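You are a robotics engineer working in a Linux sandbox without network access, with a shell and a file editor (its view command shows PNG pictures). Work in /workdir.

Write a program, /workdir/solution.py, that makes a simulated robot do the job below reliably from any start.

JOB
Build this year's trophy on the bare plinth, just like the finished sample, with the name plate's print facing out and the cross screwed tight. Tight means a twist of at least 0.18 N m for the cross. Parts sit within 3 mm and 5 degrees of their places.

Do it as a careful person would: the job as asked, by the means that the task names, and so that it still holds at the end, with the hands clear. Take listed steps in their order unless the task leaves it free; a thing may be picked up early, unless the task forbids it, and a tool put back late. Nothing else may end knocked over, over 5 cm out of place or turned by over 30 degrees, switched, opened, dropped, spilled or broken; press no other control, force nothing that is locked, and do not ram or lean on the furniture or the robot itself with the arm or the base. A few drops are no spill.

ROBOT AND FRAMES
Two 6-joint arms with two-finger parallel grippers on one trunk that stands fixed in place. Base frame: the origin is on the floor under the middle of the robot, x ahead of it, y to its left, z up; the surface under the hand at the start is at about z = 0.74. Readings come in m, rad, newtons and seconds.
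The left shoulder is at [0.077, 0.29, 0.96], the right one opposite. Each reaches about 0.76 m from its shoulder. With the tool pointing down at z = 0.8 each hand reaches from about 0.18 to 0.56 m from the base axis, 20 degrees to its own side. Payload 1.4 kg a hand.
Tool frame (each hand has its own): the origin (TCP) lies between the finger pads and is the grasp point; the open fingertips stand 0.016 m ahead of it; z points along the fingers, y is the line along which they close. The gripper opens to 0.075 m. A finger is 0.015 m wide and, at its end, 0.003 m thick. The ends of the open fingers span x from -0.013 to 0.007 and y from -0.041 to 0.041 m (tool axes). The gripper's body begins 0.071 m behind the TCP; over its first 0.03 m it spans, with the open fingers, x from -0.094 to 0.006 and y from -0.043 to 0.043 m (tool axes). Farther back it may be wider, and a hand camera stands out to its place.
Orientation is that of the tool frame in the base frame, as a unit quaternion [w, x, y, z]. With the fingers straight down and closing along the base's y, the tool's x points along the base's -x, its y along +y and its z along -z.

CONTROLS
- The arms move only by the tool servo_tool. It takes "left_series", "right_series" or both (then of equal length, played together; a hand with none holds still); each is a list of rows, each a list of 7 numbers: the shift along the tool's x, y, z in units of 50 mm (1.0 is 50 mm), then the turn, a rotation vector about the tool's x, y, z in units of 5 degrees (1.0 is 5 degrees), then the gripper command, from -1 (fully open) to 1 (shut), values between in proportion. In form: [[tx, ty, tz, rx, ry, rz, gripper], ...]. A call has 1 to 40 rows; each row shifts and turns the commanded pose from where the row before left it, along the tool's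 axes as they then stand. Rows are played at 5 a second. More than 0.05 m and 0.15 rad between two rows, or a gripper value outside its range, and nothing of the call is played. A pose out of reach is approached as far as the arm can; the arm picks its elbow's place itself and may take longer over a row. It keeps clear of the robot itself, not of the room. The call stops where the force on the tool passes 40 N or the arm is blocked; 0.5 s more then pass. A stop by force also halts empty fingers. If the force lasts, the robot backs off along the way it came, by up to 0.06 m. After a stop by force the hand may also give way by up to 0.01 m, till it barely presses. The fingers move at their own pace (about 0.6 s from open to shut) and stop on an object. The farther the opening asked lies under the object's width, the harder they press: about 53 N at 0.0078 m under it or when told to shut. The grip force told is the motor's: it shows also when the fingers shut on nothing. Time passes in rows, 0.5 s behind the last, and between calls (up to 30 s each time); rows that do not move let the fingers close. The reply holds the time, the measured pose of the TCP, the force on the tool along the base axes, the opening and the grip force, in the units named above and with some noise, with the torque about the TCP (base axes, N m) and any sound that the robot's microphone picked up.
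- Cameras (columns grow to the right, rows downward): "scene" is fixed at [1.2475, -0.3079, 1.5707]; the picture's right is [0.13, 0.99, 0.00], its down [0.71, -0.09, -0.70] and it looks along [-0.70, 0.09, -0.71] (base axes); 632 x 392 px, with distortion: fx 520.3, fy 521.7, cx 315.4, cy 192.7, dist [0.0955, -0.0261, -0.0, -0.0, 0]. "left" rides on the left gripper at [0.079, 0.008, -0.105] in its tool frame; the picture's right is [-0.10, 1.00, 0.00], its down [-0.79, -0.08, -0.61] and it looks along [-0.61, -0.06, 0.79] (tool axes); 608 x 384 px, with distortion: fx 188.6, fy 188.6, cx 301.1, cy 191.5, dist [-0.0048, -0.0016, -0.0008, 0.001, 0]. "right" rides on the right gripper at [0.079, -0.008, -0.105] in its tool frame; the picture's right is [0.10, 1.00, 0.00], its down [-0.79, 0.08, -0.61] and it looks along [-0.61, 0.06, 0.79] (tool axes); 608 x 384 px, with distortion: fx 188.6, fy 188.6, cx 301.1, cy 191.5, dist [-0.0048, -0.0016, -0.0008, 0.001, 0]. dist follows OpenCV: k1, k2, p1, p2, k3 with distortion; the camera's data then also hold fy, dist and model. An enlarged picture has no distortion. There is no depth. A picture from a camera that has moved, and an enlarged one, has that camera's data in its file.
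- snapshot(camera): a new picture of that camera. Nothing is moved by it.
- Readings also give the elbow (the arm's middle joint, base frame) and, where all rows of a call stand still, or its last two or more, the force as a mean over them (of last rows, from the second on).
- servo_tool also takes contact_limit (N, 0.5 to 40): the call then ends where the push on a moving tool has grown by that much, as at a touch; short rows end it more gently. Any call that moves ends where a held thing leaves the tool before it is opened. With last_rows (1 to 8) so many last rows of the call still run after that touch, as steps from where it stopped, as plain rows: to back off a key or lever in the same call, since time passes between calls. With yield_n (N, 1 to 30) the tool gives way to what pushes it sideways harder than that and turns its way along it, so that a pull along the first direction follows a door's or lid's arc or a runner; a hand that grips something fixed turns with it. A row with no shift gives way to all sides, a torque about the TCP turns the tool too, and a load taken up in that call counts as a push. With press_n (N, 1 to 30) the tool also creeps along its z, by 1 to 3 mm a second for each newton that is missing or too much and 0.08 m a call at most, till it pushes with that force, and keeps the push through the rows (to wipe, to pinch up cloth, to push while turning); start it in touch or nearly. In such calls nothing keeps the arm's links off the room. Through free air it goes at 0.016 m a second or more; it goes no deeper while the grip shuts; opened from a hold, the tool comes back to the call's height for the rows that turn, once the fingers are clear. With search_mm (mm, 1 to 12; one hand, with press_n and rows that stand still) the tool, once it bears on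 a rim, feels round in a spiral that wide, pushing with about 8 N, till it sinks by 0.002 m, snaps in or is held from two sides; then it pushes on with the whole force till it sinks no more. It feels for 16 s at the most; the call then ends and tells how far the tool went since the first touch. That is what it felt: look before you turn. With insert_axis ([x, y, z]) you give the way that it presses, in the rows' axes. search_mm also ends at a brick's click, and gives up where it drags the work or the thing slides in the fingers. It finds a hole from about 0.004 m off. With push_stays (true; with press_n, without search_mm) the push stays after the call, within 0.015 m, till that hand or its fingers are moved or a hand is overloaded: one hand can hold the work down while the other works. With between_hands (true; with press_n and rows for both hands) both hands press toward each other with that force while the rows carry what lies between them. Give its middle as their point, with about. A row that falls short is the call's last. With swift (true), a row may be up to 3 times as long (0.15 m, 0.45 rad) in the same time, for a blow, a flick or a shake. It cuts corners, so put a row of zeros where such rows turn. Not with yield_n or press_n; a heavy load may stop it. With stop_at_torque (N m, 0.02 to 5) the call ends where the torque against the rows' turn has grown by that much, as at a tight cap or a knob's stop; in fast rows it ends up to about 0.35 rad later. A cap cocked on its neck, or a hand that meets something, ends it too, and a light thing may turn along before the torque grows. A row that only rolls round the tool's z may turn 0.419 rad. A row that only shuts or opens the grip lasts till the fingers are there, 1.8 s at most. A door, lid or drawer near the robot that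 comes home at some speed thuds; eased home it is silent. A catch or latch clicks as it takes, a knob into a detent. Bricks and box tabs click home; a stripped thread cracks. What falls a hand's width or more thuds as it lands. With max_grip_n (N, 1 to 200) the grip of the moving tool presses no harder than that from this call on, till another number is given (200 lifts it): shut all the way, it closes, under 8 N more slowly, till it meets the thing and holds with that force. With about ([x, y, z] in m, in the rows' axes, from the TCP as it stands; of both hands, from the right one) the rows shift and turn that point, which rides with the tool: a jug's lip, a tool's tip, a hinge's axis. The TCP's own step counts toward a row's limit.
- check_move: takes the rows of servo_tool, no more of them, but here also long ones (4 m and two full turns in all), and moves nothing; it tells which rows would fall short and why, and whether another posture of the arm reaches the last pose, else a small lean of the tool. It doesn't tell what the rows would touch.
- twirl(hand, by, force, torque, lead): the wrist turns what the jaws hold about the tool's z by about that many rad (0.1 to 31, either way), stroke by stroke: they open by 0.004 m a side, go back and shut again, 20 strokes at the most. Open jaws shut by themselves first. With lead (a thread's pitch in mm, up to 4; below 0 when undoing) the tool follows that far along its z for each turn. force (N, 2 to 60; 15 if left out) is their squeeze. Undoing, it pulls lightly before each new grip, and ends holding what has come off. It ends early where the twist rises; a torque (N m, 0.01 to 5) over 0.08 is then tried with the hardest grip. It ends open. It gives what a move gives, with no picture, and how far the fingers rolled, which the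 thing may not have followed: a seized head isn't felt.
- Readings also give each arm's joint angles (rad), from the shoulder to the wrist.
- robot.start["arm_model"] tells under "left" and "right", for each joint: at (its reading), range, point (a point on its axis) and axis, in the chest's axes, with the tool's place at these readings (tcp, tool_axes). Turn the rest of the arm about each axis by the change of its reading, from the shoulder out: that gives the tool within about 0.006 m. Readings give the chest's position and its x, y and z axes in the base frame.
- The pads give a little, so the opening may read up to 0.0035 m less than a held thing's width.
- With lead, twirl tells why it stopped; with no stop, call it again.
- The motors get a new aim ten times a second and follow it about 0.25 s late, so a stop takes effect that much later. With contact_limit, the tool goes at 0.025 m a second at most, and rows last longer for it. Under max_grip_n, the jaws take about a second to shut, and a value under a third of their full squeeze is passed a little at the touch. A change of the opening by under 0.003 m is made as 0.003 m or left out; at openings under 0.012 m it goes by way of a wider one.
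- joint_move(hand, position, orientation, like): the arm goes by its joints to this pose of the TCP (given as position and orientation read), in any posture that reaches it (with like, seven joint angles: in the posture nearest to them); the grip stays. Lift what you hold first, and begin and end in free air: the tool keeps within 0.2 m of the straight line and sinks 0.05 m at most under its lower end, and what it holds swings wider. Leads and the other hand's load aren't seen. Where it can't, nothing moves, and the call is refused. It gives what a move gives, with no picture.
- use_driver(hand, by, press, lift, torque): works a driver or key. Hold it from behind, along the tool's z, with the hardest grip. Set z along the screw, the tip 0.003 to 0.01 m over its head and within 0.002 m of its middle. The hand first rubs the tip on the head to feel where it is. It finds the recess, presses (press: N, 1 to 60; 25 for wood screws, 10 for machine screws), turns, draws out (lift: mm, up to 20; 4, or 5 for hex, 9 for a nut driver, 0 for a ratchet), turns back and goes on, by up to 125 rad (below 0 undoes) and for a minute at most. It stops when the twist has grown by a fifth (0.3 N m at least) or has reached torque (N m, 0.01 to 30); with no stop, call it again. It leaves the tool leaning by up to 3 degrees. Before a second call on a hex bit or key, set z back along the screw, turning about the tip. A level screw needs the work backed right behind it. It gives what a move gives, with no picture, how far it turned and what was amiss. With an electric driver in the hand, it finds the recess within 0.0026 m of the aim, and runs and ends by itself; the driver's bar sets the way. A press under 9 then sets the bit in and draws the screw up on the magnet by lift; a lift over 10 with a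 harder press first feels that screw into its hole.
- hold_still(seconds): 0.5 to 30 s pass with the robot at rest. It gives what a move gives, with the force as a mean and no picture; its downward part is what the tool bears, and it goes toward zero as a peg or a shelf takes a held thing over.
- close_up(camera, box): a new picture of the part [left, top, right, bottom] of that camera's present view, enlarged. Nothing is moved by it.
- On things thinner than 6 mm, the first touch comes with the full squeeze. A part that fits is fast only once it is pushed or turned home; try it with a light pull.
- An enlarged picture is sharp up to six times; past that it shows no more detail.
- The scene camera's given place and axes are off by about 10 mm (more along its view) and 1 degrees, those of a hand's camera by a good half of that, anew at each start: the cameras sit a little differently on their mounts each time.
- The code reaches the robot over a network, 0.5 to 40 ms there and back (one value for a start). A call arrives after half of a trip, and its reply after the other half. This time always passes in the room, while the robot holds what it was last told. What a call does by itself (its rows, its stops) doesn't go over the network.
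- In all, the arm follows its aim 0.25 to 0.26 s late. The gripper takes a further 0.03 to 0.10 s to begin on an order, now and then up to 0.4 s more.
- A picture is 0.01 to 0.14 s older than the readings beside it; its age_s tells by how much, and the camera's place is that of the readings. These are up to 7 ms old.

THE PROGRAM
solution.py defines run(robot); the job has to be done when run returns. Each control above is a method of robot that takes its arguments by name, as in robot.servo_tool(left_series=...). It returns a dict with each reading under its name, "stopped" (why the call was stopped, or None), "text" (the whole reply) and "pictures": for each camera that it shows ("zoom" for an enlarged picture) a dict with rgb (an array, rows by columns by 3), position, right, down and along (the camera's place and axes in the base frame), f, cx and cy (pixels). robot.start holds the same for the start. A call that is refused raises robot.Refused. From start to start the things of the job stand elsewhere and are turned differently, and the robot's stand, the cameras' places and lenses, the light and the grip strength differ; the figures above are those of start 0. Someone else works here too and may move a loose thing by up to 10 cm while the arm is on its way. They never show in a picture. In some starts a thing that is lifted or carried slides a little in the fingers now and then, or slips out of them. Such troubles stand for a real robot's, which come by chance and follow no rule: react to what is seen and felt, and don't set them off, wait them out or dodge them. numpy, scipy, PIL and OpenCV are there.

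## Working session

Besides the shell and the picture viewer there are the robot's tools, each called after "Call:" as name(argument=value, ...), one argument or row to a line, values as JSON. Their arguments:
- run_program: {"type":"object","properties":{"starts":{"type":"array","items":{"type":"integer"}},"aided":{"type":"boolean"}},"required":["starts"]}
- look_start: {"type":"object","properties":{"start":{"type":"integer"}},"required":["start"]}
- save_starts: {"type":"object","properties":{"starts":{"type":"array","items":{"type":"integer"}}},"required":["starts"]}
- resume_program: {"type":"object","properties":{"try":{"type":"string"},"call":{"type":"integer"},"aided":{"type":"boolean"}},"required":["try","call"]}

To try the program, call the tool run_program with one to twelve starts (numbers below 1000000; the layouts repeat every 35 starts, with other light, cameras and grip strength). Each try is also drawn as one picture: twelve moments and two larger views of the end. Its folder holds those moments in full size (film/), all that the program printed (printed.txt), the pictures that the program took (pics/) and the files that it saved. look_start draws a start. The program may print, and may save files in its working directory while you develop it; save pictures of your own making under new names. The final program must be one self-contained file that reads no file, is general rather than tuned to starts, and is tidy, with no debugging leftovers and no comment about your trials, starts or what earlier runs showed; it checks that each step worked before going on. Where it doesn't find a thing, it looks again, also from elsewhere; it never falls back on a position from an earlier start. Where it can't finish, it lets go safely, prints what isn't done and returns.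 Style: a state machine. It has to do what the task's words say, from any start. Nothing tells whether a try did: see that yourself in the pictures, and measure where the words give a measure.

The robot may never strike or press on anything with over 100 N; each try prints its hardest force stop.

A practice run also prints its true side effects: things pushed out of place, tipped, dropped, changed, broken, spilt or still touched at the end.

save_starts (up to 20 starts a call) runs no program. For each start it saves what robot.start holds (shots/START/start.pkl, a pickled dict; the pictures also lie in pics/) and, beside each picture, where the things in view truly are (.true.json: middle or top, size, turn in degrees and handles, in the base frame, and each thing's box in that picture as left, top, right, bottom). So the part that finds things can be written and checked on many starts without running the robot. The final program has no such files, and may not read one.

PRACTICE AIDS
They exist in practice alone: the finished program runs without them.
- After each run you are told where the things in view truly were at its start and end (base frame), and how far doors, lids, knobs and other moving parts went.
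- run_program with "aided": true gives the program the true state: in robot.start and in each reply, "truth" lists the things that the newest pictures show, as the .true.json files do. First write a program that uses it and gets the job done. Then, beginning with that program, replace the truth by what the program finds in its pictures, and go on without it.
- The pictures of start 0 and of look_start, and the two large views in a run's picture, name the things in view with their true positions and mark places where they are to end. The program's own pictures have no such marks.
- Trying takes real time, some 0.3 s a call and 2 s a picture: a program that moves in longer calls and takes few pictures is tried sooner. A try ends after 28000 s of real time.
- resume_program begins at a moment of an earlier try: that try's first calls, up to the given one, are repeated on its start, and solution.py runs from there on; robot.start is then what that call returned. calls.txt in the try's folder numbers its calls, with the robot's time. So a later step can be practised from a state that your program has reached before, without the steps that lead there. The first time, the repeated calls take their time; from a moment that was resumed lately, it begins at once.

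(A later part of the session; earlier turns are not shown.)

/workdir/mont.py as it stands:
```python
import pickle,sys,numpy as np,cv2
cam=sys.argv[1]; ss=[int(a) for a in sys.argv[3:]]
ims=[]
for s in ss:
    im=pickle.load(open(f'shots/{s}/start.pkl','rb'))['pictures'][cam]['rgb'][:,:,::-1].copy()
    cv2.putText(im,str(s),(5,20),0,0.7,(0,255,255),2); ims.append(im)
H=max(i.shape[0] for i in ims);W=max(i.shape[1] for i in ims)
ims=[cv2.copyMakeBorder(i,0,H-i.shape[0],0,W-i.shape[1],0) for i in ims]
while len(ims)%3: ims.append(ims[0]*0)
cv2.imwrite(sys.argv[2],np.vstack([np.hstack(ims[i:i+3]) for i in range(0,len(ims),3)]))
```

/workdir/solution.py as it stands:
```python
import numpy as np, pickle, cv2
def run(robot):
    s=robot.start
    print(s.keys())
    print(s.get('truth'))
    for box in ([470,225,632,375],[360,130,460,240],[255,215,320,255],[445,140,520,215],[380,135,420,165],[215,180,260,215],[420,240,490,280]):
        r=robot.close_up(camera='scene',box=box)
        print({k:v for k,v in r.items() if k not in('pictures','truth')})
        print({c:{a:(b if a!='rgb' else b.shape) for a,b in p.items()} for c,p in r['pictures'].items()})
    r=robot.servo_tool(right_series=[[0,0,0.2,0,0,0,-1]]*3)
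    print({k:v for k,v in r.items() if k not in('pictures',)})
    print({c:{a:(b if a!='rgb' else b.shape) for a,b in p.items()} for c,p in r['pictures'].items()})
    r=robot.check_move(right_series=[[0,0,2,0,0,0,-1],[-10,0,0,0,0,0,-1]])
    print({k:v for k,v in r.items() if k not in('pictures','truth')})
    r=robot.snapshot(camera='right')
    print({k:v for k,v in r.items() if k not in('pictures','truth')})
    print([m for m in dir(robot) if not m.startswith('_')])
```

Call:
run_program(
  starts=[0],
  aided=true,
)

```text
start 0: the program ran to its end; ended at 1 s after 10 calls; force stops 0; side effects: none; picture: runs/004_start0/film.png
truly, at the start (base frame, m): round foot middle [0.448, -0.371, 0.747], turned 161.0 degrees; large ring middle [0.664, 0.072, 0.745], turned 93.0 degrees; cone middle [0.407, 0.161, 0.753], turned 31.0 degrees; medium ring middle [0.462, -0.129, 0.745], turned 49.0 degrees; stem middle [0.577, -0.161, 0.757], turned 103.0 degrees; small ring middle [0.506, 0.206, 0.745], turned 122.0 degrees; collar middle [0.516, 0.111, 0.747], turned -33.0 degrees; neck middle [0.677, 0.006, 0.747], turned 152.0 degrees; crown middle [0.401, 0.229, 0.756], turned -101.0 degrees; name plate middle [0.57, -0.271, 0.76], turned -93.0 degrees; cross middle [0.34, 0.019, 0.748], turned 64.0 degrees; plate holder middle [0.57, -0.271, 0.746], turned -93.0 degrees; bare plinth middle [0.52, -0.01, 0.84], turned -90.0 degrees
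truly, at the end (base frame, m): round foot middle [0.448, -0.371, 0.747], turned 161.0 degrees; large ring middle [0.664, 0.072, 0.745], turned 93.0 degrees; cone middle [0.407, 0.161, 0.753], turned 31.0 degrees; medium ring middle [0.462, -0.129, 0.745], turned 49.0 degrees; stem middle [0.577, -0.161, 0.757], turned 103.0 degrees; small ring middle [0.506, 0.206, 0.745], turned 122.0 degrees; collar middle [0.516, 0.111, 0.747], turned -33.0 degrees; neck middle [0.677, 0.006, 0.747], turned 152.0 degrees; crown middle [0.401, 0.229, 0.756], turned -101.0 degrees; name plate middle [0.57, -0.271, 0.76], turned -93.0 degrees; cross middle [0.34, 0.019, 0.748], turned 64.0 degrees; plate holder middle [0.57, -0.271, 0.746], turned -93.0 degrees; bare plinth middle [0.52, -0.01, 0.84], turned -90.0 degrees
.0, 1.532, 1.236, 1.56, 0.264], 'right_elbow': [0.172, -0.269, 1.206], "right joints allow a turn about the tool's z of": [1.745, -2.443], 'chest position': [-0.0, -0.0001, 0.9599], 'chest axes': [[1.0, 0.0, 0.0], [0.0, 1.0, 0.0], [0.0, 0.0, 1.0]], 'truth': [{'name': 'round foot', 'centre': [0.448, -0.371, 0.747], 'size': [0.058, 0.055, 0.014], 'yaw': 161.0, 'tilt': 0, 'foot_top_z': [0.74, 0.754]}, {'name': 'large ring', 'centre': [0.664, 0.072, 0.745], 'size': [0.046, 0.044, 0.01], 'yaw': 93.0, 'tilt': 0, 'foot_top_z': [0.74, 0.75]}, {'name': 'cone', 'centre': [0.407, 0.161, 0.753], 'size': [0.04, 0.038, 0.026], 'yaw': 31.0, 'tilt': 0, 'foot_top_z': [0.74, 0.766]}, {'name': 'medium ring', 'centre': [0.462, -0.129, 0.745], 'size': [0.034, 0.032, 0.01], 'yaw': 49.0, 'tilt': 0, 'foot_top_z': [0.74, 0.75]}, {'name': 'stem', 'centre': [0.577, -0.161, 0.757], 'size': [0.026, 0.025, 0.034], 'yaw': 103.0, 'tilt': 0, 'foot_top_z': [0.74, 0.774]}, {'name': 'small ring', 'centre':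 [0.506, 0.206, 0.745], 'size': [0.024, 0.023, 0.01], 'yaw': 122.0, 'tilt': 0, 'foot_top_z': [0.74, 0.75]}, {'name': 'collar', 'centre': [0.516, 0.111, 0.747], 'size': [0.036, 0.034, 0.013], 'yaw': -33.0, 'tilt': 0, 'foot_top_z': [0.74, 0.753]}, {'name': 'neck', 'centre': [0.677, 0.006, 0.747], 'size': [0.017, 0.016, 0.015], 'yaw': 152.0, 'tilt': 0, 'foot_top_z': [0.74, 0.755]}, {'name': 'crown', 'centre': [0.401, 0.229, 0.756], 'size': [0.035, 0.033, 0.031], 'yaw': -101.0, 'tilt': 0, 'foot_top_z': [0.74, 0.771]}, {'name': 'name plate', 'centre': [0.57, -0.271, 0.76], 'size': [0.07, 0.003, 0.034], 'yaw': -93.0, 'tilt': 0, 'foot_top_z': [0.743, 0.777]}, {'name': 'cross', 'centre': [0.34, 0.019, 0.748], 'size': [0.03, 0.018, 0.04], 'yaw': 64.0, 'tilt': 98, 'foot_top_z': [0.736, 0.759]}, {'name': 'plate holder', 'centre': [0.57, -0.271, 0.746], 'size': [0.09, 0.036, 0.012], 'yaw': -93.0, 'tilt': 0, 'foot_top_z': [0.74, 0.752]}, {'name': 'bare plinth', 'centre': [0.52, -0.01, 0.84], 'size': [0.12, 0.13, 0.2], 'yaw': -90.0, 'tilt': 0, 'foot_top_z': [0.74, 0.939]}]}
{}
{'stopped': None, 'text': 'right hand would fall short: row 2 (row 2: joint 4 at its end (1 is at the shoulder); short by 0.341 m and 0.0 rad; no clear posture reaches the last pose from here)', 'right hand would fall short': 'row 2 (row 2: joint 4 at its end (1 is at the shoulder); short by 0.341 m and 0.0 rad; no clear posture reaches the last pose from here)'}
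{'stopped': None, 'text': 'taken', 'taken': ''}
['Refused', 'start']
```

```bash
cd /workdir; ls -R runs/004_start0; cut -c1-1300 runs/004_start0/printed.txt; cat runs/004_start0/calls.txt
```

```text
runs/004_start0:
calls.txt
film
film.png
pics
printed.txt
solution.py

runs/004_start0/film:
00_0s.png
01_0s.png
02_0s.png
03_0s.png
04_0s.png
05_0s.png
06_1s.png
07_1s.png
08_1s.png
09_1s.png
10_1s.png
11_1s.png

runs/004_start0/pics:
000_left.json
000_left.png
000_right.json
000_right.png
000_scene.json
000_scene.png
001_zoom.json
001_zoom.png
002_zoom.json
002_zoom.png
003_zoom.json
003_zoom.png
004_zoom.json
004_zoom.png
005_zoom.json
005_zoom.png
006_zoom.json
006_zoom.png
007_zoom.json
007_zoom.png
010_right.json
010_right.png
dict_keys(['stopped', 'text', 'time', 'left_position', 'left_orientation', 'left_contact_force', 'left_ft_torque', 'left_gripper_width', 'left_finger_force', 'left_joint angles', 'left_elbow', 'right_position', 'right_orientation', 'right_contact_force', 'right_ft_torque', 'right_gripper_width', 'right_finger_force', 'right_joint angles', 'right_elbow', 'chest position', 'chest axes', 'truth', 'pictures', 'arm_model'])
[{'name': 'round foot', 'centre': [0.448, -0.371, 0.747], 'size': [0.058, 0.055, 0.014], 'yaw': 161.0, 'tilt': 0, 'foot_top_z': [0.74, 0.754]}, {'name': 'large ring', 'centre': [0.664, 0.072, 0.745], 'size': [0.046, 0.044, 0.01], 'yaw': 93.0, 'tilt': 0, 'foot_top_z': [0.74, 0.75]}, {'name': 'cone', 'centre': [0.407, 0.161, 0.753], 'size': [0.04, 0.038, 0.026], 'yaw': 31.0, 'tilt': 0, 'foot_top_z': [0.74, 0.766]}, {'name': 'medium ring', 'centre': [0.462, -0.129, 0.745], 'size': [0.034, 0.032, 0.01], 'yaw': 49.0, 'tilt': 0, 'foot_top_z': [0.74, 0.75]}, {'name': 'stem', 'centre': [0.577, -0.161, 0.757], 'size': [0.026, 0.025, 0.034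], 'yaw': 103.0, 'tilt': 0, 'foot_top_z': [0.74, 0.774]}, {'name': 'small ring', 'centre': [0.506, 0.206, 0.745], 'size': [0.024, 0.023, 0.01], 'yaw': 122.0, 'tilt': 0, 'foot_top_z': [0.74, 0.75]}, {'name': 'collar', 'centre': [0.516, 0.111, 0.747], 'size': [0.036, 0.034, 0.013], 'yaw': -33.0, 'tilt': 0, 'foot_top_z': [0.74, 0.753]}, {'name': 'neck', 'centre': [0.677, 0.006, 0.747], 'size': [0.017, 0.016, 0.015], 'yaw': 152.0, 'tilt': 0, 'foot_top_z': [0.74, 0.755]}, {'name': 'crown', 'centre': [0.401, 0.229, 0.756], 'size': [0.035, 0.033, 0.031], 'yaw': -101.0, 'tilt': 0, 'foot_top_z': [0.74, 0.771]}, {'name': 'name plate', 'centre': [0.57, -0.271, 0.76]
{'stopped': None, 'text': '2.64 times; it has an f, cx and cy of its own', '2.64 times; it has an f, cx and cy of its own': ''}
{'zoom': {'position': array([ 1.2475, -0.3079,  1.5707]), 'right': array([0.1262, 0.992 , 0.    ]), 'down': array([ 0.7073, -0.0899, -0.7012]), 'along': array([-0.6956,  0.0885, -0.7129]), 'f': 1375.4, 'cx': -213.1, 'cy': -82.7, 'age_s': 0.029, 'rgb': (389, 632, 3)}}
{'stopped': None, 'text': '3.56 times; it has an f, cx and cy of its own', '3.56 times; it has an f, cx and cy of its own': ''}
{'zoom': {'position': array([ 1.2475, -0.3079,  1.5707]), 'right': array([0.1262, 0.992 , 0.    ]), 'down': array([ 0.7073, -0.0899, -0.7012]), 'along': array([-0.6956,  0.0885, -0.7129]), 'f': 1849.8, 'cx': -18.5, 'cy': 221.7, 'age_s': 0.039, 'rgb': (389, 632, 3)}}
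{'stopped': None, 'text': '9.74 times; it has an f, cx and cy of its own', '9.74 times; it has an f, cx and cy of its own': ''}
{'zoom': {'position': array([ 1.2475, -0.3079,  1.5707]), 'right': array([0.1262, 0.992 , 0.    ]), 'down': array([ 0.7073, -0.0899, -0.7012]), 'along': array([-0.6956,  0.0885, -0.7129]), 'f': 5067.0, 'cx': 587.1, 'cy': -215.7, 'age_s': 0.049, 'rgb': (389, 632, 3)}}
{'stopped': None, 'text': '5.24 times; it has an f, cx and cy of its own', '5.24 times; it has an f, cx and cy of its own': ''}
{'zoom': {'position': array([ 1.2475, -0.3079,  1.5707]), 'right': array([0.1262, 0.992 , 0.    ]), 'down': array([ 0.7073, -0.0899, -0.7012]), 'along': array([-0.6956,  0.0885, -0.7129]), 'f': 2725.5, 'cx': -549.8, 'cy': 273.4, 'age_s': 0.035, 'rgb': (389, 632, 3)}}
{'stopped': None, 'text': '13.04 times; it has an f, cx and cy of its own', '13.04 times; it has an f, cx and cy of its own': ''}
{'zoom': {'position': array([ 1.2475, -0.3079,  1.5707]), 'right': array([0.1262, 0.992 , 0.    ]), 'down': array([ 0.7073, -0.0899, -0.7012]), 'along': array([-0.6956,  0.0885, -0.7129]), 'f': 6784.3, 'cx': -783.4, 'cy': 748.2, 'age_s': 0.035, 'rgb': (389, 632, 3)}}
{'stopped': None, 'text': '11.17 times; it has an f, cx and cy of its own', '11.17 times; it has an f, cx and cy of its own': ''}
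{'zoom': {'position': array([ 1.2475, -0.3079,  1.5707]), 'right': array([0.1262, 0.992 , 0.    ]), 'down': array([ 0.7073, -0.0899, -0.7012]), 'along': array([-0.6956,  0.0885, -0.7129]), 'f': 5810.6, 'cx': 1183.5, 'cy': 141.5, 'age_s': 0.022, 'rgb': (389, 632, 3)}}
{'stopped': None, 'text': '9.19 times; it has an f, cx and cy of its own', '9.19 times; it has an f, cx and cy of its own': ''}
{'zoom': {'position': array([ 1.2475, -0.3079,  1.5707]), 'right': array([0.1262, 0.992 , 0.    ]), 'down': array([ 0.7073, -0.0899, -0.7012]), 'along': array([-0.6956,  0.0885, -0.7129]), 'f': 4781.6, 'cx': -955.5, 'cy': -417.4, 'age_s': 0.042, 'rgb': (389, 632, 3)}}
{'stopped': None, 'text': "time: 1.2\nleft_position: [0.3015, 0.1385, 1.0097]\nleft_orientation: [-0.003, 0.006, 1.0, -0.004]\nleft_contact_force: [-0.7, -0.2, -0.9]\nleft_ft_torque: [0.02, 0.02, -0.02]\nleft_gripper_width: 0.0749\nleft_finger_force: 0.0\nleft_joint angles: [0.511, 0.225, 0.0, 1.457, 1.461, 1.56, 0.497]\nleft_elbow: [0.1291, 0.261, 1.2172]\nright_position: [0.3698, -0.2002, 0.9411]\nright_orientation: [-0.002, -0.004, 1.0, 0.004]\nright_contact_force: [1.7, 0.9, 0.0]\nright_ft_torque: [-0.01, 0.04, 0.01]\nright_gripper_width: 0.0749\nright_finger_force: 0.0\nright_joint angles: [0.272, 0.375, 0.0, 1.532, 1.236, 1.56, 0.264]\nright_elbow: [0.172, -0.269, 1.206]\nright joints allow a turn about the tool's z of: [1.745, -2.443]\nchest position: [-0.0, -0.0001, 0.9599]\nchest axes: [[1.0, 0.0, 0.0], [0.0, 1.0, 0.0], [0.0, 0.0, 1.0]]", 'time': 1.2, 'left_position': [0.3015, 0.1385, 1.0097], 'left_orientation': [-0.003, 0.006, 1.0, -0.004], 'left_contact_force': [-0.7, -0.2, -0.9], 'left_ft_torque': [0.02, 0.02, -0.02], 'left_gripper_width': 0.0749, 'left_finger_force': 0.0, 'left_joint angles': [0.511, 0.225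, 0.0, 1.457, 1.461, 1.56, 0.497], 'left_elbow': [0.1291, 0.261, 1.2172], 'right_position': [0.3698, -0.2002, 0.9411], 'right_orientation': [-0.002, -0.004, 1.0, 0
{}
{'stopped': None, 'text': 'right hand would fall short: row 2 (row 2: joint 4 at its end (1 is at the shoulder); short by 0.341 m and 0.0 rad; no clear posture reaches the last pose from here)', 'right hand would fall short': 'row 2 (row 2: joint 4 at its end (1 is at the shoulder); short by 0.341 m and 0.0 rad; no clear posture reaches the last pose from here)'}
{'stopped': None, 'text': 'taken', 'taken': ''}
['Refused', 'start']
1 0.0 s close_up
2 0.0 s close_up
3 0.1 s close_up
4 0.1 s close_up
5 0.1 s close_up
6 0.1 s close_up
7 0.1 s close_up
8 1.2 s servo_tool
9 1.2 s check_move
10 1.2 s snapshot
```

View /workdir/runs/004_start0/film.png

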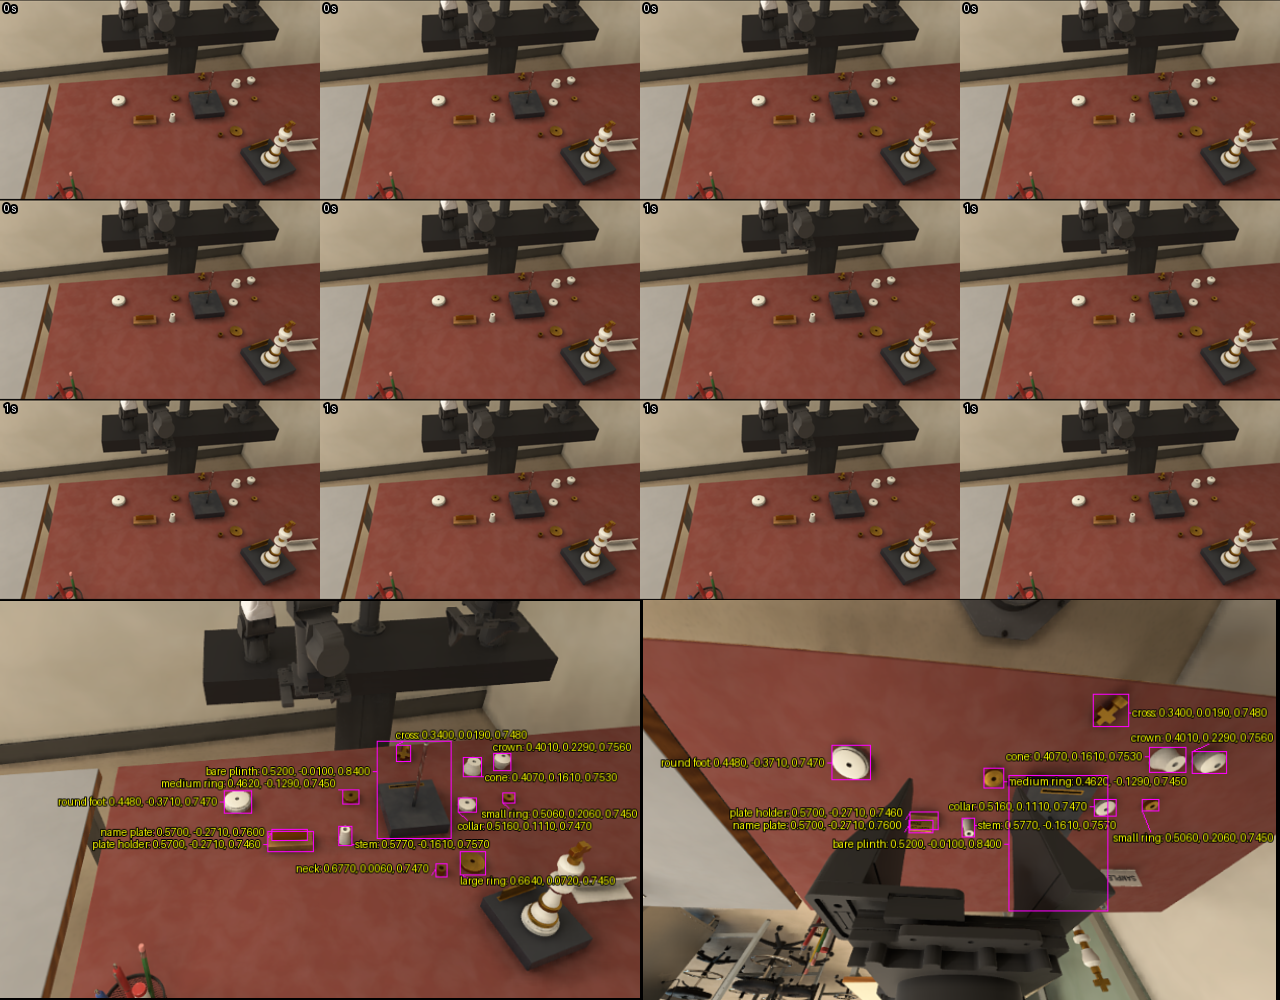

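```bash
cd /workdir; cat > grid.py <<'E'
import sys,numpy as np,cv2,os
out=sys.argv[1]; n=int(sys.argv[2]); fs=sys.argv[3:]
sc=float(os.environ.get('S',1))
ims=[]
for f in fs:
    im=cv2.imread(f)
    if sc!=1: im=cv2.resize(im,None,fx=sc,fy=sc,interpolation=cv2.INTER_AREA)
    cv2.putText(im,os.path.basename(f)[:-4],(5,15),0,0.5,(0,255,255),1); ims.append(im)
H=max(i.shape[0] for i in ims);W=max(i.shape[1] for i in ims)
ims=[cv2.copyMakeBorder(i,0,H-i.shape[0],0,W-i.shape[1],0) for i in ims]
while len(ims)%n: ims.append(ims[0]*0)
cv2.imwrite(out,np.vstack([np.hstack(ims[i:i+n]) for i in range(0,len(ims),n)]))
E
python3 grid.py v/a.png 3 runs/004_start0/pics/00[1-7]_zoom.png runs/004_start0/pics/010_right.png
```

```text
(no output)
```

View /workdir/v/a.png

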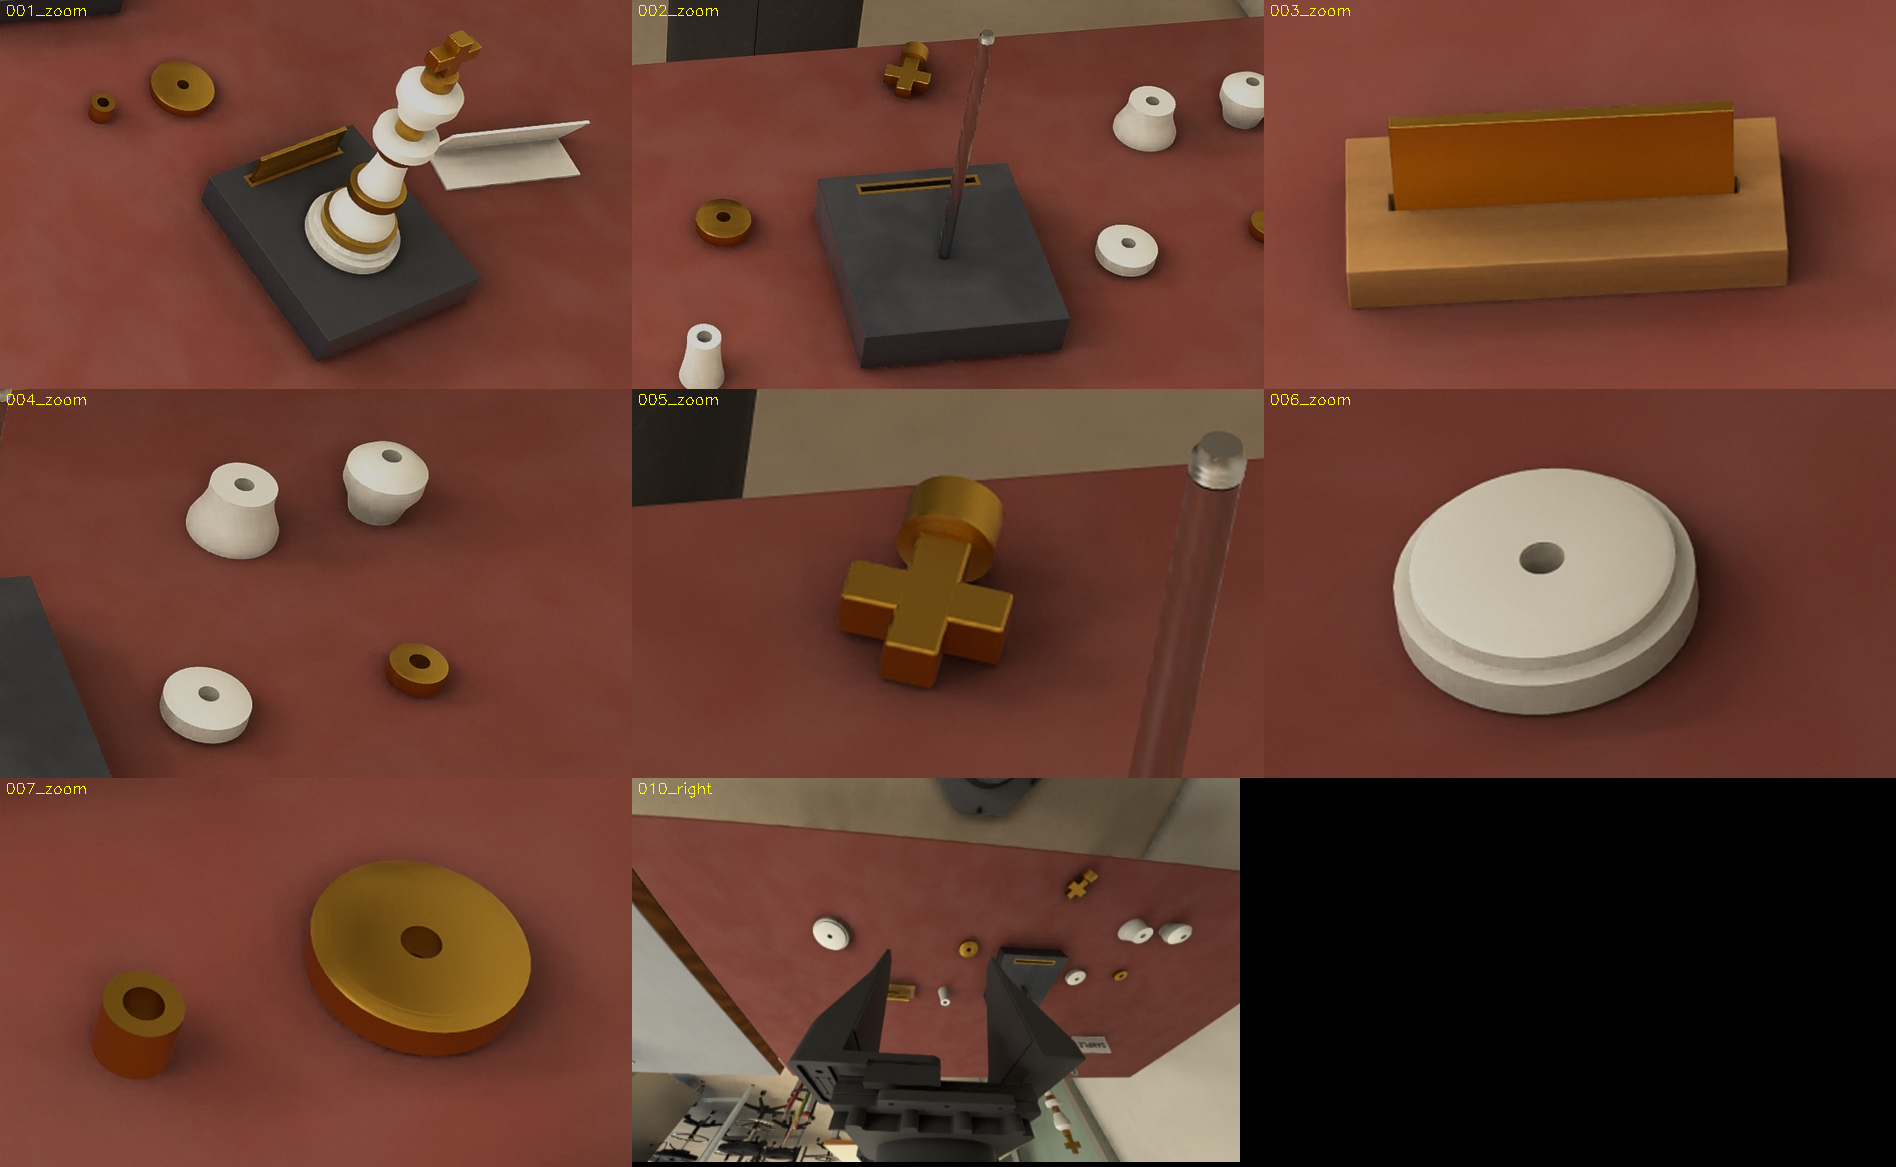

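```bash
cd /workdir; cat > lay.py <<'E'
import json,pickle,sys,numpy as np
def truth(s):
    th={}
    for c in ['scene','left','right']:
        for t in json.load(open(f'shots/{s}/pics/000_{c}.true.json'))['things']: th[t['name']]=t
    return th
def start(s): return pickle.load(open(f'shots/{s}/start.pkl','rb'))
if __name__=='__main__':
  for s in range(35):
    th=truth(s); d=start(s); p=d['pictures']['scene']
    g=lambda n:(th[n]['centre'][:2],th[n]['yaw']) if n in th else None
    P=[t for n,t in th.items() if n not in('bare plinth','finished trophy','sample sign','plate holder')]
    far=max(min(np.hypot(t['centre'][0]-.06,t['centre'][1]-y) for y in(.3,-.3)) for t in P)
    near=min(min(np.hypot(t['centre'][0]-.06,t['centre'][1]-y) for y in(.3,-.3)) for t in P)
    md=min(np.hypot(a['centre'][0]-b['centre'][0],a['centre'][1]-b['centre'][1]) for a in P for b in P if a is not b)
    print(s,len(P),'pl',g('bare plinth'),'np',g('name plate'),'cr',g('cross'),th['cross']['tilt'],'tr',g('finished trophy'),'far %.2f near %.2f md %.3f'%(far,near,md),'tilts',{t['tilt'] for t in P},'z',th['round foot']['foot_top_z'][0],np.round(p['position'],1),p['f'])
E
python3 lay.py
```

```text
0 11 pl ([0.52, -0.01], -90.0) np ([0.57, -0.271], -93.0) cr ([0.34, 0.019], 64.0) 98 tr None far 0.68 near 0.35 md 0.067 tilts {0, 98} z 0.74 [ 1.2 -0.3  1.6] 520.3
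1 11 pl ([0.37, -0.01], -90.0) np ([0.534, -0.293], -98.0) cr ([0.262, -0.228], 128.0) 98 tr ([0.676, 0.052], -122.0) far 0.56 near 0.21 md 0.067 tilts {0, 98} z 0.74 [ 0.9 -1.   1.6] 520.3
2 11 pl ([0.47, -0.11], -90.0) np ([0.512, -0.309], -107.0) cr ([0.385, -0.275], 33.0) 98 tr None far 0.65 near 0.25 md 0.081 tilts {0, 98} z 0.74 [ 1.1 -0.5  1.5] 488.4
3 11 pl ([0.42, -0.11], -90.0) np ([0.486, -0.44], -93.0) cr ([0.433, -0.246], -143.0) 98 tr ([0.668, -0.036], -93.0) far 0.62 near 0.24 md 0.061 tilts {0, 98} z 0.74 [ 0.9 -0.5  1.6] 462.8
4 11 pl ([0.42, 0.09], -90.0) np ([0.536, -0.242], -68.0) cr ([0.609, 0.044], 62.0) 98 tr ([0.581, 0.211], -105.0) far 0.61 near 0.22 md 0.095 tilts {0, 98} z 0.74 [ 0.3 -0.3  1.8] 443.2
5 11 pl ([0.47, -0.01], -90.0) np ([0.665, -0.217], -115.0) cr ([0.45, -0.132], 101.0) 98 tr None far 0.61 near 0.27 md 0.067 tilts {0, 98} z 0.74 [ 0.7 -0.5  2.1] 520.3
6 11 pl ([0.42, -0.06], -90.0) np ([0.459, -0.367], -66.0) cr ([0.575, -0.18], 162.0) 98 tr None far 0.55 near 0.23 md 0.066 tilts {0, 98} z 0.74 [0.8 0.6 1.6] 520.3
7 11 pl ([0.52, -0.01], -90.0) np ([0.703, -0.273], -74.0) cr ([0.408, -0.139], -12.0) 98 tr None far 0.70 near 0.38 md 0.089 tilts {0, 98} z 0.74 [ 1.3 -0.2  1.4] 520.3
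8 11 pl ([0.42, 0.04], -90.0) np ([0.615, -0.217], -69.0) cr ([0.423, 0.177], 3.0) 98 tr None far 0.56 near 0.28 md 0.055 tilts {0, 98} z 0.74 [ 0.8 -0.3  1.6] 440.5
9 11 pl None np ([0.551, -0.194], -99.0) cr ([0.554, -0.401], 165.0) 98 tr None far 0.66 near 0.35 md 0.075 tilts {0, 98} z 0.74 [ 0.9 -1.   1.9] 520.3
10 11 pl ([0.47, 0.09], -90.0) np ([0.462, -0.271], -81.0) cr ([0.61, 0.177], -150.0) 98 tr None far 0.60 near 0.32 md 0.079 tilts {0, 98} z 0.74 [0.9 0.7 1.5] 512.2
11 11 pl ([0.42, -0.01], -90.0) np ([0.625, -0.181], -125.0) cr ([0.313, -0.267], -160.0) 98 tr ([0.576, 0.102], -89.0) far 0.58 near 0.26 md 0.063 tilts {0, 98} z 0.74 [ 0.4 -0.4  1.8] 286.8
12 11 pl ([0.47, 0.09], -90.0) np ([0.434, -0.233], -80.0) cr ([0.58, -0.065], -155.0) 98 tr ([0.672, 0.215], -66.0) far 0.57 near 0.25 md 0.074 tilts {0, 98} z 0.74 [ 1.3 -0.2  1.9] 520.3
13 11 pl ([0.42, -0.11], -90.0) np ([0.487, -0.438], -71.0) cr ([0.452, 0.009], -83.0) 98 tr None far 0.58 near 0.27 md 0.085 tilts {0, 98} z 0.74 [0.3 0.4 2.1] 520.3
14 11 pl ([0.37, -0.06], -90.0) np ([0.348, -0.26], -118.0) cr ([0.441, -0.427], 2.0) 98 tr ([0.671, 0.028], -74.0) far 0.53 near 0.16 md 0.073 tilts {0, 98} z 0.74 [ 0.4 -0.6  1.7] 459.7
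15 11 pl ([0.37, 0.04], -90.0) np ([0.522, -0.225], -64.0) cr ([0.325, -0.114], -94.0) 98 tr ([0.654, 0.147], -115.0) far 0.49 near 0.23 md 0.061 tilts {0, 98} z 0.74 [ 0.7 -0.9  1.4] 516.3
16 11 pl ([0.42, 0.09], -90.0) np ([0.398, -0.255], -119.0) cr ([0.535, 0.158], 149.0) 98 tr None far 0.66 near 0.26 md 0.073 tilts {0, 98} z 0.74 [ 1.1 -0.2  1.5] 488.2
17 11 pl ([0.37, -0.01], -90.0) np ([0.35, -0.293], -90.0) cr ([0.294, -0.207], -43.0) 98 tr None far 0.53 near 0.16 md 0.103 tilts {0, 98} z 0.74 [ 1.1 -0.5  1.5] 520.3
18 11 pl ([0.52, -0.11], -90.0) np ([0.544, -0.466], -58.0) cr ([0.367, -0.466], -13.0) 98 tr None far 0.63 near 0.35 md 0.064 tilts {0, 98} z 0.74 [0.9 0.6 1.4] 520.3
19 11 pl ([0.42, -0.11], -90.0) np ([0.532, -0.324], -102.0) cr ([0.31, -0.023], -19.0) 98 tr None far 0.54 near 0.28 md 0.075 tilts {0, 98} z 0.74 [ 0.9 -0.7  1.5] 466.2
20 11 pl ([0.47, 0.04], -90.0) np ([0.552, -0.275], -84.0) cr ([0.447, -0.084], -77.0) 98 tr ([0.721, 0.088], -81.0) far 0.63 near 0.28 md 0.113 tilts {0, 98} z 0.74 [ 1.1 -0.4  1.6] 520.3
21 11 pl ([0.42, -0.11], -90.0) np ([0.619, -0.423], -67.0) cr ([0.375, -0.266], -31.0) 98 tr None far 0.57 near 0.21 md 0.060 tilts {0, 98} z 0.74 [ 1.1 -0.5  1.6] 505.0
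22 11 pl ([0.47, -0.01], -90.0) np ([0.45, -0.192], -56.0) cr ([0.319, -0.349], -24.0) 98 tr None far 0.62 near 0.26 md 0.086 tilts {0, 98} z 0.74 [ 0.6 -0.5  1.9] 379.8
23 11 pl ([0.47, -0.06], -90.0) np ([0.537, -0.252], -88.0) cr ([0.503, 0.092], 78.0) 98 tr None far 0.61 near 0.29 md 0.056 tilts {0, 98} z 0.74 [ 1.1 -0.6  1.8] 520.3
24 11 pl ([0.42, -0.01], -90.0) np ([0.519, -0.298], -70.0) cr ([0.477, 0.121], 41.0) 98 tr None far 0.58 near 0.24 md 0.081 tilts {0, 98} z 0.74 [0.6 0.6 1.6] 459.9
25 11 pl ([0.42, 0.04], -90.0) np ([0.455, -0.316], -95.0) cr ([0.619, 0.127], -108.0) 98 tr None far 0.64 near 0.20 md 0.094 tilts {0, 98} z 0.74 [ 1.2 -0.3  1.5] 520.3
26 11 pl ([0.42, -0.11], -90.0) np ([0.528, -0.39], -109.0) cr ([0.43, 0.015], -39.0) 98 tr None far 0.54 near 0.20 md 0.064 tilts {0, 98} z 0.74 [ 0.8 -0.7  1.6] 510.5
27 11 pl ([0.42, -0.06], -90.0) np ([0.475, -0.423], -113.0) cr ([0.268, -0.379], 45.0) 98 tr ([0.58, 0.011], -94.0) far 0.65 near 0.17 md 0.068 tilts {0, 98} z 0.74 [ 0.4 -0.6  2.1] 520.3
28 11 pl ([0.42, -0.06], -90.0) np ([0.541, -0.232], -74.0) cr ([0.25, -0.25], -137.0) 98 tr None far 0.56 near 0.20 md 0.065 tilts {0, 98} z 0.74 [1.1 0.6 1.4] 520.3
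29 11 pl ([0.52, -0.06], -90.0) np ([0.7, -0.354], -70.0) cr ([0.509, -0.166], 118.0) 98 tr None far 0.64 near 0.33 md 0.100 tilts {0, 98} z 0.74 [ 1.1 -0.6  1.4] 477.5
30 11 pl ([0.42, 0.04], -90.0) np ([0.601, -0.235], -91.0) cr ([0.303, -0.072], 173.0) 98 tr ([0.594, 0.132], -77.0) far 0.56 near 0.20 md 0.077 tilts {0, 98} z 0.74 [ 1.1 -0.3  1.5] 520.3
31 11 pl None np ([0.584, -0.38], -119.0) cr ([0.531, 0.075], 36.0) 98 tr None far 0.62 near 0.25 md 0.085 tilts {0, 98} z 0.74 [ 1.5 -0.6  1.6] 520.3
32 11 pl ([0.47, -0.01], -90.0) np ([0.58, -0.336], -85.0) cr ([0.331, -0.026], -130.0) 98 tr None far 0.60 near 0.24 md 0.069 tilts {0, 98} z 0.74 [0.9 0.6 1.6] 504.2
33 11 pl ([0.47, 0.09], -90.0) np ([0.507, -0.113], -79.0) cr ([0.389, -0.026], 121.0) 98 tr None far 0.66 near 0.24 md 0.083 tilts {0, 98} z 0.74 [0.9 0.7 1.6] 517.1
34 11 pl ([0.42, -0.11], -90.0) np ([0.413, -0.442], -80.0) cr ([0.297, -0.394], 161.0) 98 tr ([0.652, -0.07], -65.0) far 0.62 near 0.22 md 0.063 tilts {0, 98} z 0.74 [0.9 0.5 1.5] 520.3
```

```bash
cd /workdir; python3 mont.py scene v/m2.png 9 11 12 13 14 15 16 17 18 19 20 21; python3 mont.py scene v/m3.png 22 23 24 25 26 27 28 29 30 31 32 33; python3 -c "
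import cv2
for n in '23':
    im=cv2.imread(f'v/m{n}.png'); cv2.imwrite(f'v/m{n}.png',cv2.resize(im,None,fx=.75,fy=.75,interpolation=cv2.INTER_AREA))"
```

```text
(no output)
```

View /workdir/v/m2.png

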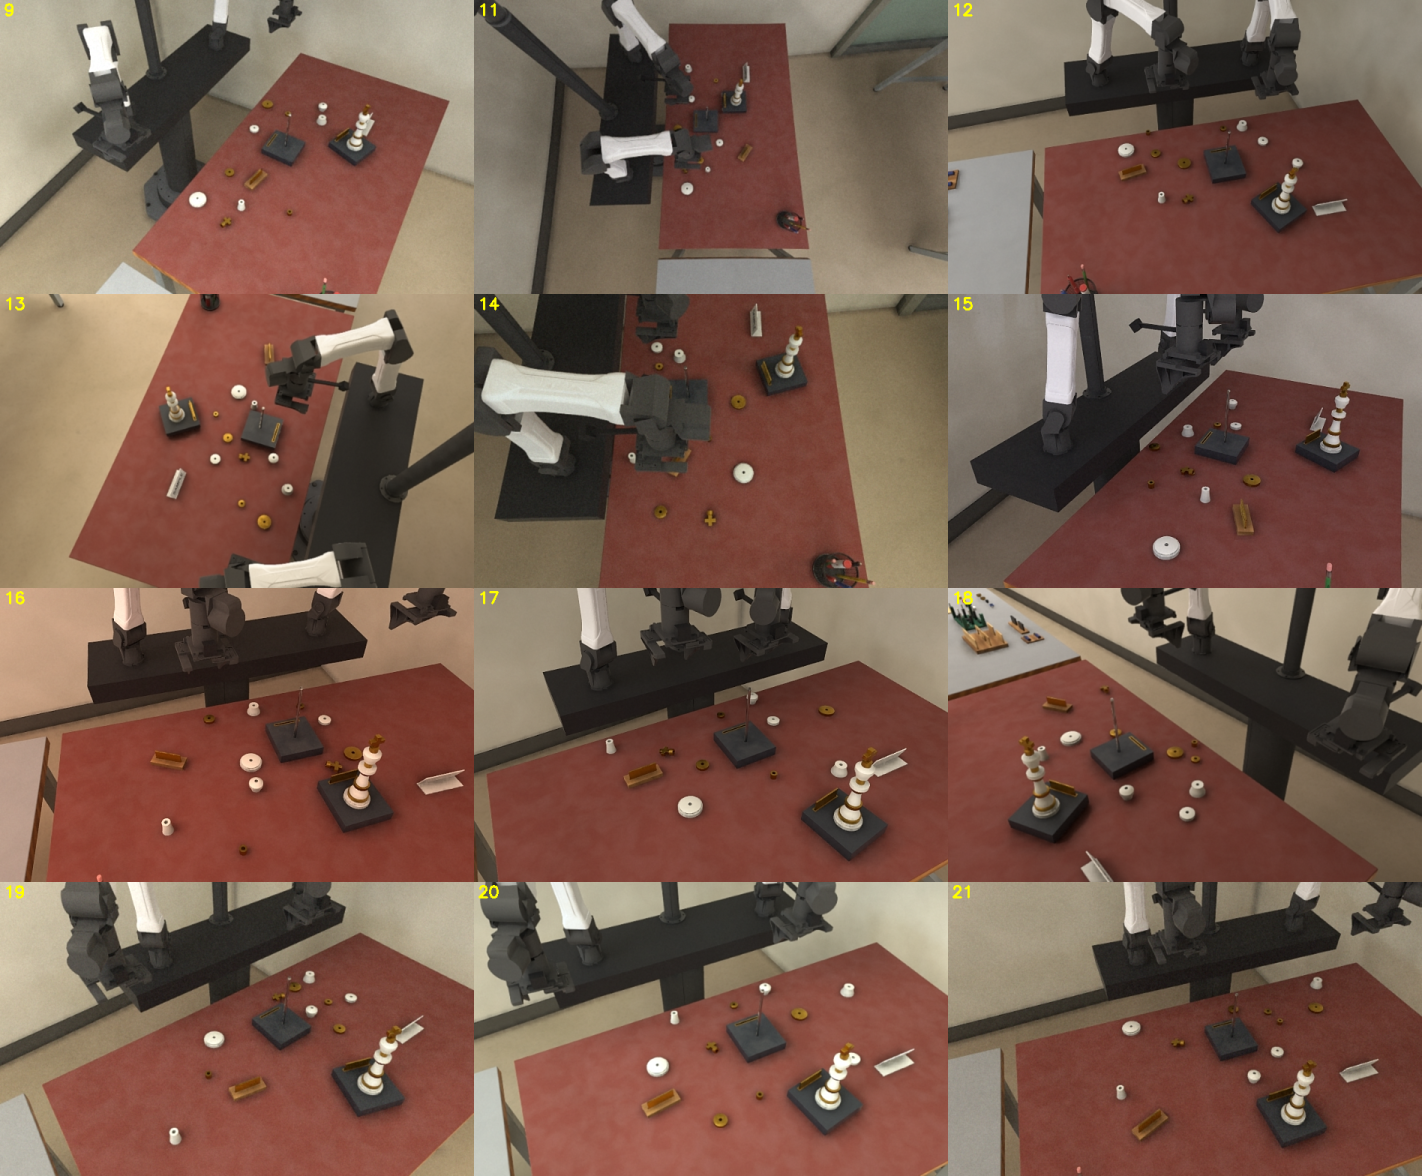

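```bash
cd /workdir; mkdir -p dev; cat > dev/kin0.py <<'E'
import numpy as np, pickle, cv2, time, os
from scipy.spatial.transform import Rotation as Rot
IDX=[0,1,3,4,5,6]
def rotv(v):
    return cv2.Rodrigues(np.asarray(v,float))[0]
def logr(R): return Rot.from_matrix(R).as_rotvec()
def quat(R):
    q=Rot.from_matrix(R).as_quat(); return [float(q[3]),float(q[0]),float(q[1]),float(q[2])]
def unquat(q): return Rot.from_quat([q[1],q[2],q[3],q[0]]).as_matrix()
class Kin:
    def __init__(s,start,hand):
        m=start['arm_model'][hand]
        c=np.array(start['chest position'])
        s.at=np.array(m['at'])[IDX]; s.rng=np.array(m['range'])[IDX]
        s.pt=np.array(m['point'])[IDX]+c; a=np.array(m['axis'])[IDX]; s.ax=a/np.linalg.norm(a,axis=1)[:,None]
        s.tcp=np.array(m['tcp'])+c; U,_,V=np.linalg.svd(np.array(m['tool_axes']).T); s.R0=U@V
    def fk(s,q,full=False):
        R=np.eye(3);t=np.zeros(3);P=[];A=[]
        for i in range(6):
            P.append(R@s.pt[i]+t);A.append(R@s.ax[i])
            r=rotv(s.ax[i]*(q[i]-s.at[i])); t=t+R@(s.pt[i]-r@s.pt[i]); R=R@r
        if full: return R@s.tcp+t,R@s.R0,np.array(P),np.array(A)
        return R@s.tcp+t,R@s.R0
    def ik(s,p,R,q0,it=60,margin=0.0):
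        q=np.array(q0,float)
        for k in range(it):
            t,M,P,A=s.fk(q,True)
            e=np.r_[p-t,0.2*cv2.Rodrigues(R@M.T)[0].ravel()]
            if np.abs(e).max()<2e-5: break
            J=np.vstack([np.cross(A,t-P).T,0.2*A.T])
            dq=J.T@np.linalg.solve(J@J.T+1e-5*np.eye(6),e)
            dq*=min(1,0.4/np.abs(dq).max())
            q=np.clip(q+dq,s.rng[:,0]+margin,s.rng[:,1]-margin)
        return q,np.linalg.norm(e)
def toolR(yaw,tilt):
    """yaw: heading of tool -x when tool is down; tilt>0 fingers lean along the heading"""
    D=np.diag([-1.,1,-1])
    return rotv([0,0,yaw])@rotv([0,-tilt,0])@D
E
cat > dev/t1.py <<'E'
import sys; sys.path[:0]=['/workdir','/workdir/dev']
from kin0 import *; from lay import *
d=start(0)
for h in ('left','right'):
    k=Kin(d,h)
    p,R,P,A=k.fk([0,0,np.pi/2,0,np.pi/2,0],True)
    np.set_printoptions(precision=4,suppress=True)
    print(h,p,R,P,A,sep='\n')
    for s in (3,9):
        e=start(s); print(k.fk(np.array(e[h+'_joint angles'])[IDX])[0]-e[h+'_position'])
k=Kin(d,'right')
for rod in [(0.53,-0.01),(0.53,.09),(0.48,-0.01),(0.43,-0.01),(0.38,-0.01)]:
  for z in (0.96,0.78):
    print(rod,z,'rows: tilt; columns: yaw rel. radial -180..180 step 15')
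    rad=np.arctan2(rod[1]+.3,rod[0]-.06)
    for tilt in (-60,-45,-30,-15,0,10,20,30,45,60,75,90):
        line=''
        for yaw in range(-180,181,15):
            ok=False
            for q7 in (0,np.clip(-np.radians(yaw),-2,2),np.clip(np.radians(yaw),-2,2)):
                q,e=k.ik(np.array([*rod,z]),toolR(rad+np.radians(yaw),np.radians(tilt)),[rad,.7,1.2,1.0,1.57,q7],it=30,margin=.03)
                if e<1e-3: ok=True;break
            line+='#' if ok else '.'
        print('%4d'%tilt,line)
E
python3 dev/t1.py
```

```text
left
[0.5653 0.3    1.2398]
[[-0.     -0.0001  1.    ]
 [-0.      1.      0.0001]
 [-1.     -0.     -0.    ]]
[[0.06   0.2999 0.919 ]
 [0.08   0.2999 0.9599]
 [0.08   0.2998 1.224 ]
 [0.3251 0.2999 1.2838]
 [0.3991 0.2999 1.3233]
 [0.4344 0.3    1.2838]]
[[ 0.      0.     -1.    ]
 [-0.      1.      0.    ]
 [-0.      1.      0.    ]
 [-0.      1.      0.    ]
 [ 0.0001  0.      1.    ]
 [-1.     -0.0001  0.    ]]
[ 0.0003 -0.      0.    ]
[-0.0001  0.0003 -0.0001]
right
[ 0.5653 -0.3001  1.2399]
[[ 0.     -0.      1.    ]
 [-0.0001  1.      0.    ]
 [-1.     -0.0001  0.    ]]
[[ 0.06   -0.3001  0.919 ]
 [ 0.08   -0.3001  0.9599]
 [ 0.08   -0.3001  1.2239]
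 [ 0.3249 -0.3     1.2839]
 [ 0.3989 -0.3001  1.3234]
 [ 0.4342 -0.3     1.284 ]]
[[ 0.  0.  1.]
 [-0.  1.  0.]
 [-0.  1. -0.]
 [-0.  1. -0.]
 [-0. -0. -1.]
 [ 1.  0.  0.]]
[-0.     -0.0004  0.0003]
[-0.     -0.0003 -0.0001]
(0.53, -0.01) 0.96 rows: tilt; columns: yaw rel. radial -180..180 step 15
 -60 ....#...............#....
 -45 ....#...............#....
 -30 ....#...............#....
 -15 .........................
   0 .........................
  10 .........................
  20 .........................
  30 ..........#####..........
  45 ........#########........
  60 ........#########........
  75 ........#########........
  90 ........#########........
(0.53, -0.01) 0.78 rows: tilt; columns: yaw rel. radial -180..180 step 15
 -60 ....#...............#....
 -45 ....##.............##....
 -30 ....##.............##....
 -15 ....##.............##....
   0 ....#...............#....
  10 .........................
  20 ........#########........
  30 ........#########........
  45 .......###########.......
  60 .......###########.......
  75 .......###########.......
  90 ........###...###........
(0.53, 0.09) 0.96 rows: tilt; columns: yaw rel. radial -180..180 step 15
 -60 .........................
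 -45 .........................
 -30 .........................
 -15 .........................
   0 .........................
  10 .........................
  20 .........................
  30 .........................
  45 ..........#####..........
  60 .........#######.........
  75 ........#########........
  90 ........#########........
(0.53, 0.09) 0.78 rows: tilt; columns: yaw rel. radial -180..180 step 15
 -60 .........................
 -45 ....#...............#....
 -30 .........................
 -15 .........................
   0 .........................
  10 .........................
  20 .........................
  30 ...........###...........
  45 .........#######.........
  60 ........#########........
  75 ........#########........
  90 ........#########........
(0.48, -0.01) 0.96 rows: tilt; columns: yaw rel. radial -180..180 step 15
 -60 ....##.............##....
 -45 ....##.............##....
 -30 ....#...............#....
 -15 ....#...............#....
   0 .........................
  10 .........................
  20 ..........#####..........
  30 ........#########........
  45 ........#########........
  60 ........#########........
  75 ........#########........
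  90 ........#########........
(0.48, -0.01) 0.78 rows: tilt; columns: yaw rel. radial -180..180 step 15
 -60 ....##.............##....
 -45 ....##.............##....
 -30 ....###...........###....
 -15 ....###...........###....
   0 ....#####.......#####....
  10 .....###############.....
  20 .....###############.....
  30 ......#############......
  45 ......#############......
  60 .......###########.......
  75 .......###########.......
  90 ........#.......#........
(0.43, -0.01) 0.96 rows: tilt; columns: yaw rel. radial -180..180 step 15
 -60 ....##.............##....
 -45 ....##.............##....
 -30 ....##.............##....
 -15 ....##.............##....
   0 .........................
  10 .........................
  20 ........#########........
  30 .......###########.......
  45 .......###########.......
  60 .......###########.......
  75 .......###########.......
  90 ........#########........
(0.43, -0.01) 0.78 rows: tilt; columns: yaw rel. radial -180..180 step 15
 -60 ....##.............##....
 -45 ....###...........###....
 -30 ....###...........###....
 -15 ....#####.......#####....
   0 ....#################....
  10 .....###############.....
  20 .....###############.....
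  30 .....###############.....
  45 ......#############......
  60 .......###########.......
  75 .......###########.......
  90 ........#.......#........
(0.38, -0.01) 0.96 rows: tilt; columns: yaw rel. radial -180..180 step 15
 -60 ....##.............##....
 -45 ....##.............##....
 -30 ....##.............##....
 -15 ....###...........###....
   0 ....####.........####....
  10 ......#############......
  20 ......#############......
  30 .......###########.......
  45 .......###########.......
  60 .......###########.......
  75 .......###########.......
  90 ........#########........
(0.38, -0.01) 0.78 rows: tilt; columns: yaw rel. radial -180..180 step 15
 -60 ....###...........###....
 -45 ....###...........###....
 -30 ....####.........####....
 -15 ....#######...#######....
   0 ....#################....
  10 .....###############.....
  20 .....###############.....
  30 .....###############.....
  45 ......#############......
  60 .......###########.......
  75 .......####...####.......
  90 .........................
```

```bash
cd /workdir; cat > dev/e1.py <<'E'
def proj(c,p):
    d=np.asarray(p)-c['position']; z=d@c['along']
    return np.array([c['cx']+c['f']*(d@c['right'])/z,c['cy']+c['f']*(d@c['down'])/z])
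def full(q): return [float(v) for v in (q[0],q[1],0,q[2],q[3],q[4],q[5])]
def run(robot):
    s=robot.start; k=Kin(s,'right'); c=s['pictures']['scene']
    out=[]
    p=np.array([0.55,-0.35,1.0])
    v=p-c['position']; v/=np.linalg.norm(v)
    r=np.cross([0,0,1],v); r/=np.linalg.norm(r)
    if r[0]<0: r=-r
    Rs=[np.c_[np.cross(v,r),v,r],np.c_[v,np.cross(r,v),r]]
    for R in Rs+[np.c_[np.cross(v,r),v,r]]:
        q,e=k.ik(p,R,[0,.5,1.2,0,1.57,0]); print(q,e)
        a=robot.joint_move(hand='right',position=p.tolist(),orientation=quat(R),like=full(q))
        print(a['text'])
        if len(out)==4: a=robot.servo_tool(right_series=[[0,0,0,0,0,0,0.5]]*3)
        for cen,w in ((p-0.08*R[:,2],100),(p-0.03*R[:,2],45)):
            u=proj(c,cen)
            z=robot.close_up(camera='scene',box=[u[0]-w*1.6,u[1]-w,u[0]+w*1.6,u[1]+w])
            out.append((a['right_position'],a['right_orientation'],z['pictures']['zoom']))
    for g in (0.5,-1,1):
        a=robot.servo_tool(right_series=[[0,0,0,0,0,0,g]]*3)
        robot.close_up(camera='right',box=[150,100,450,290])
    pickle.dump(out,open('g.pkl','wb'))
E
cat dev/kin0.py dev/e1.py > solution.py
```

```text
(no output)
```

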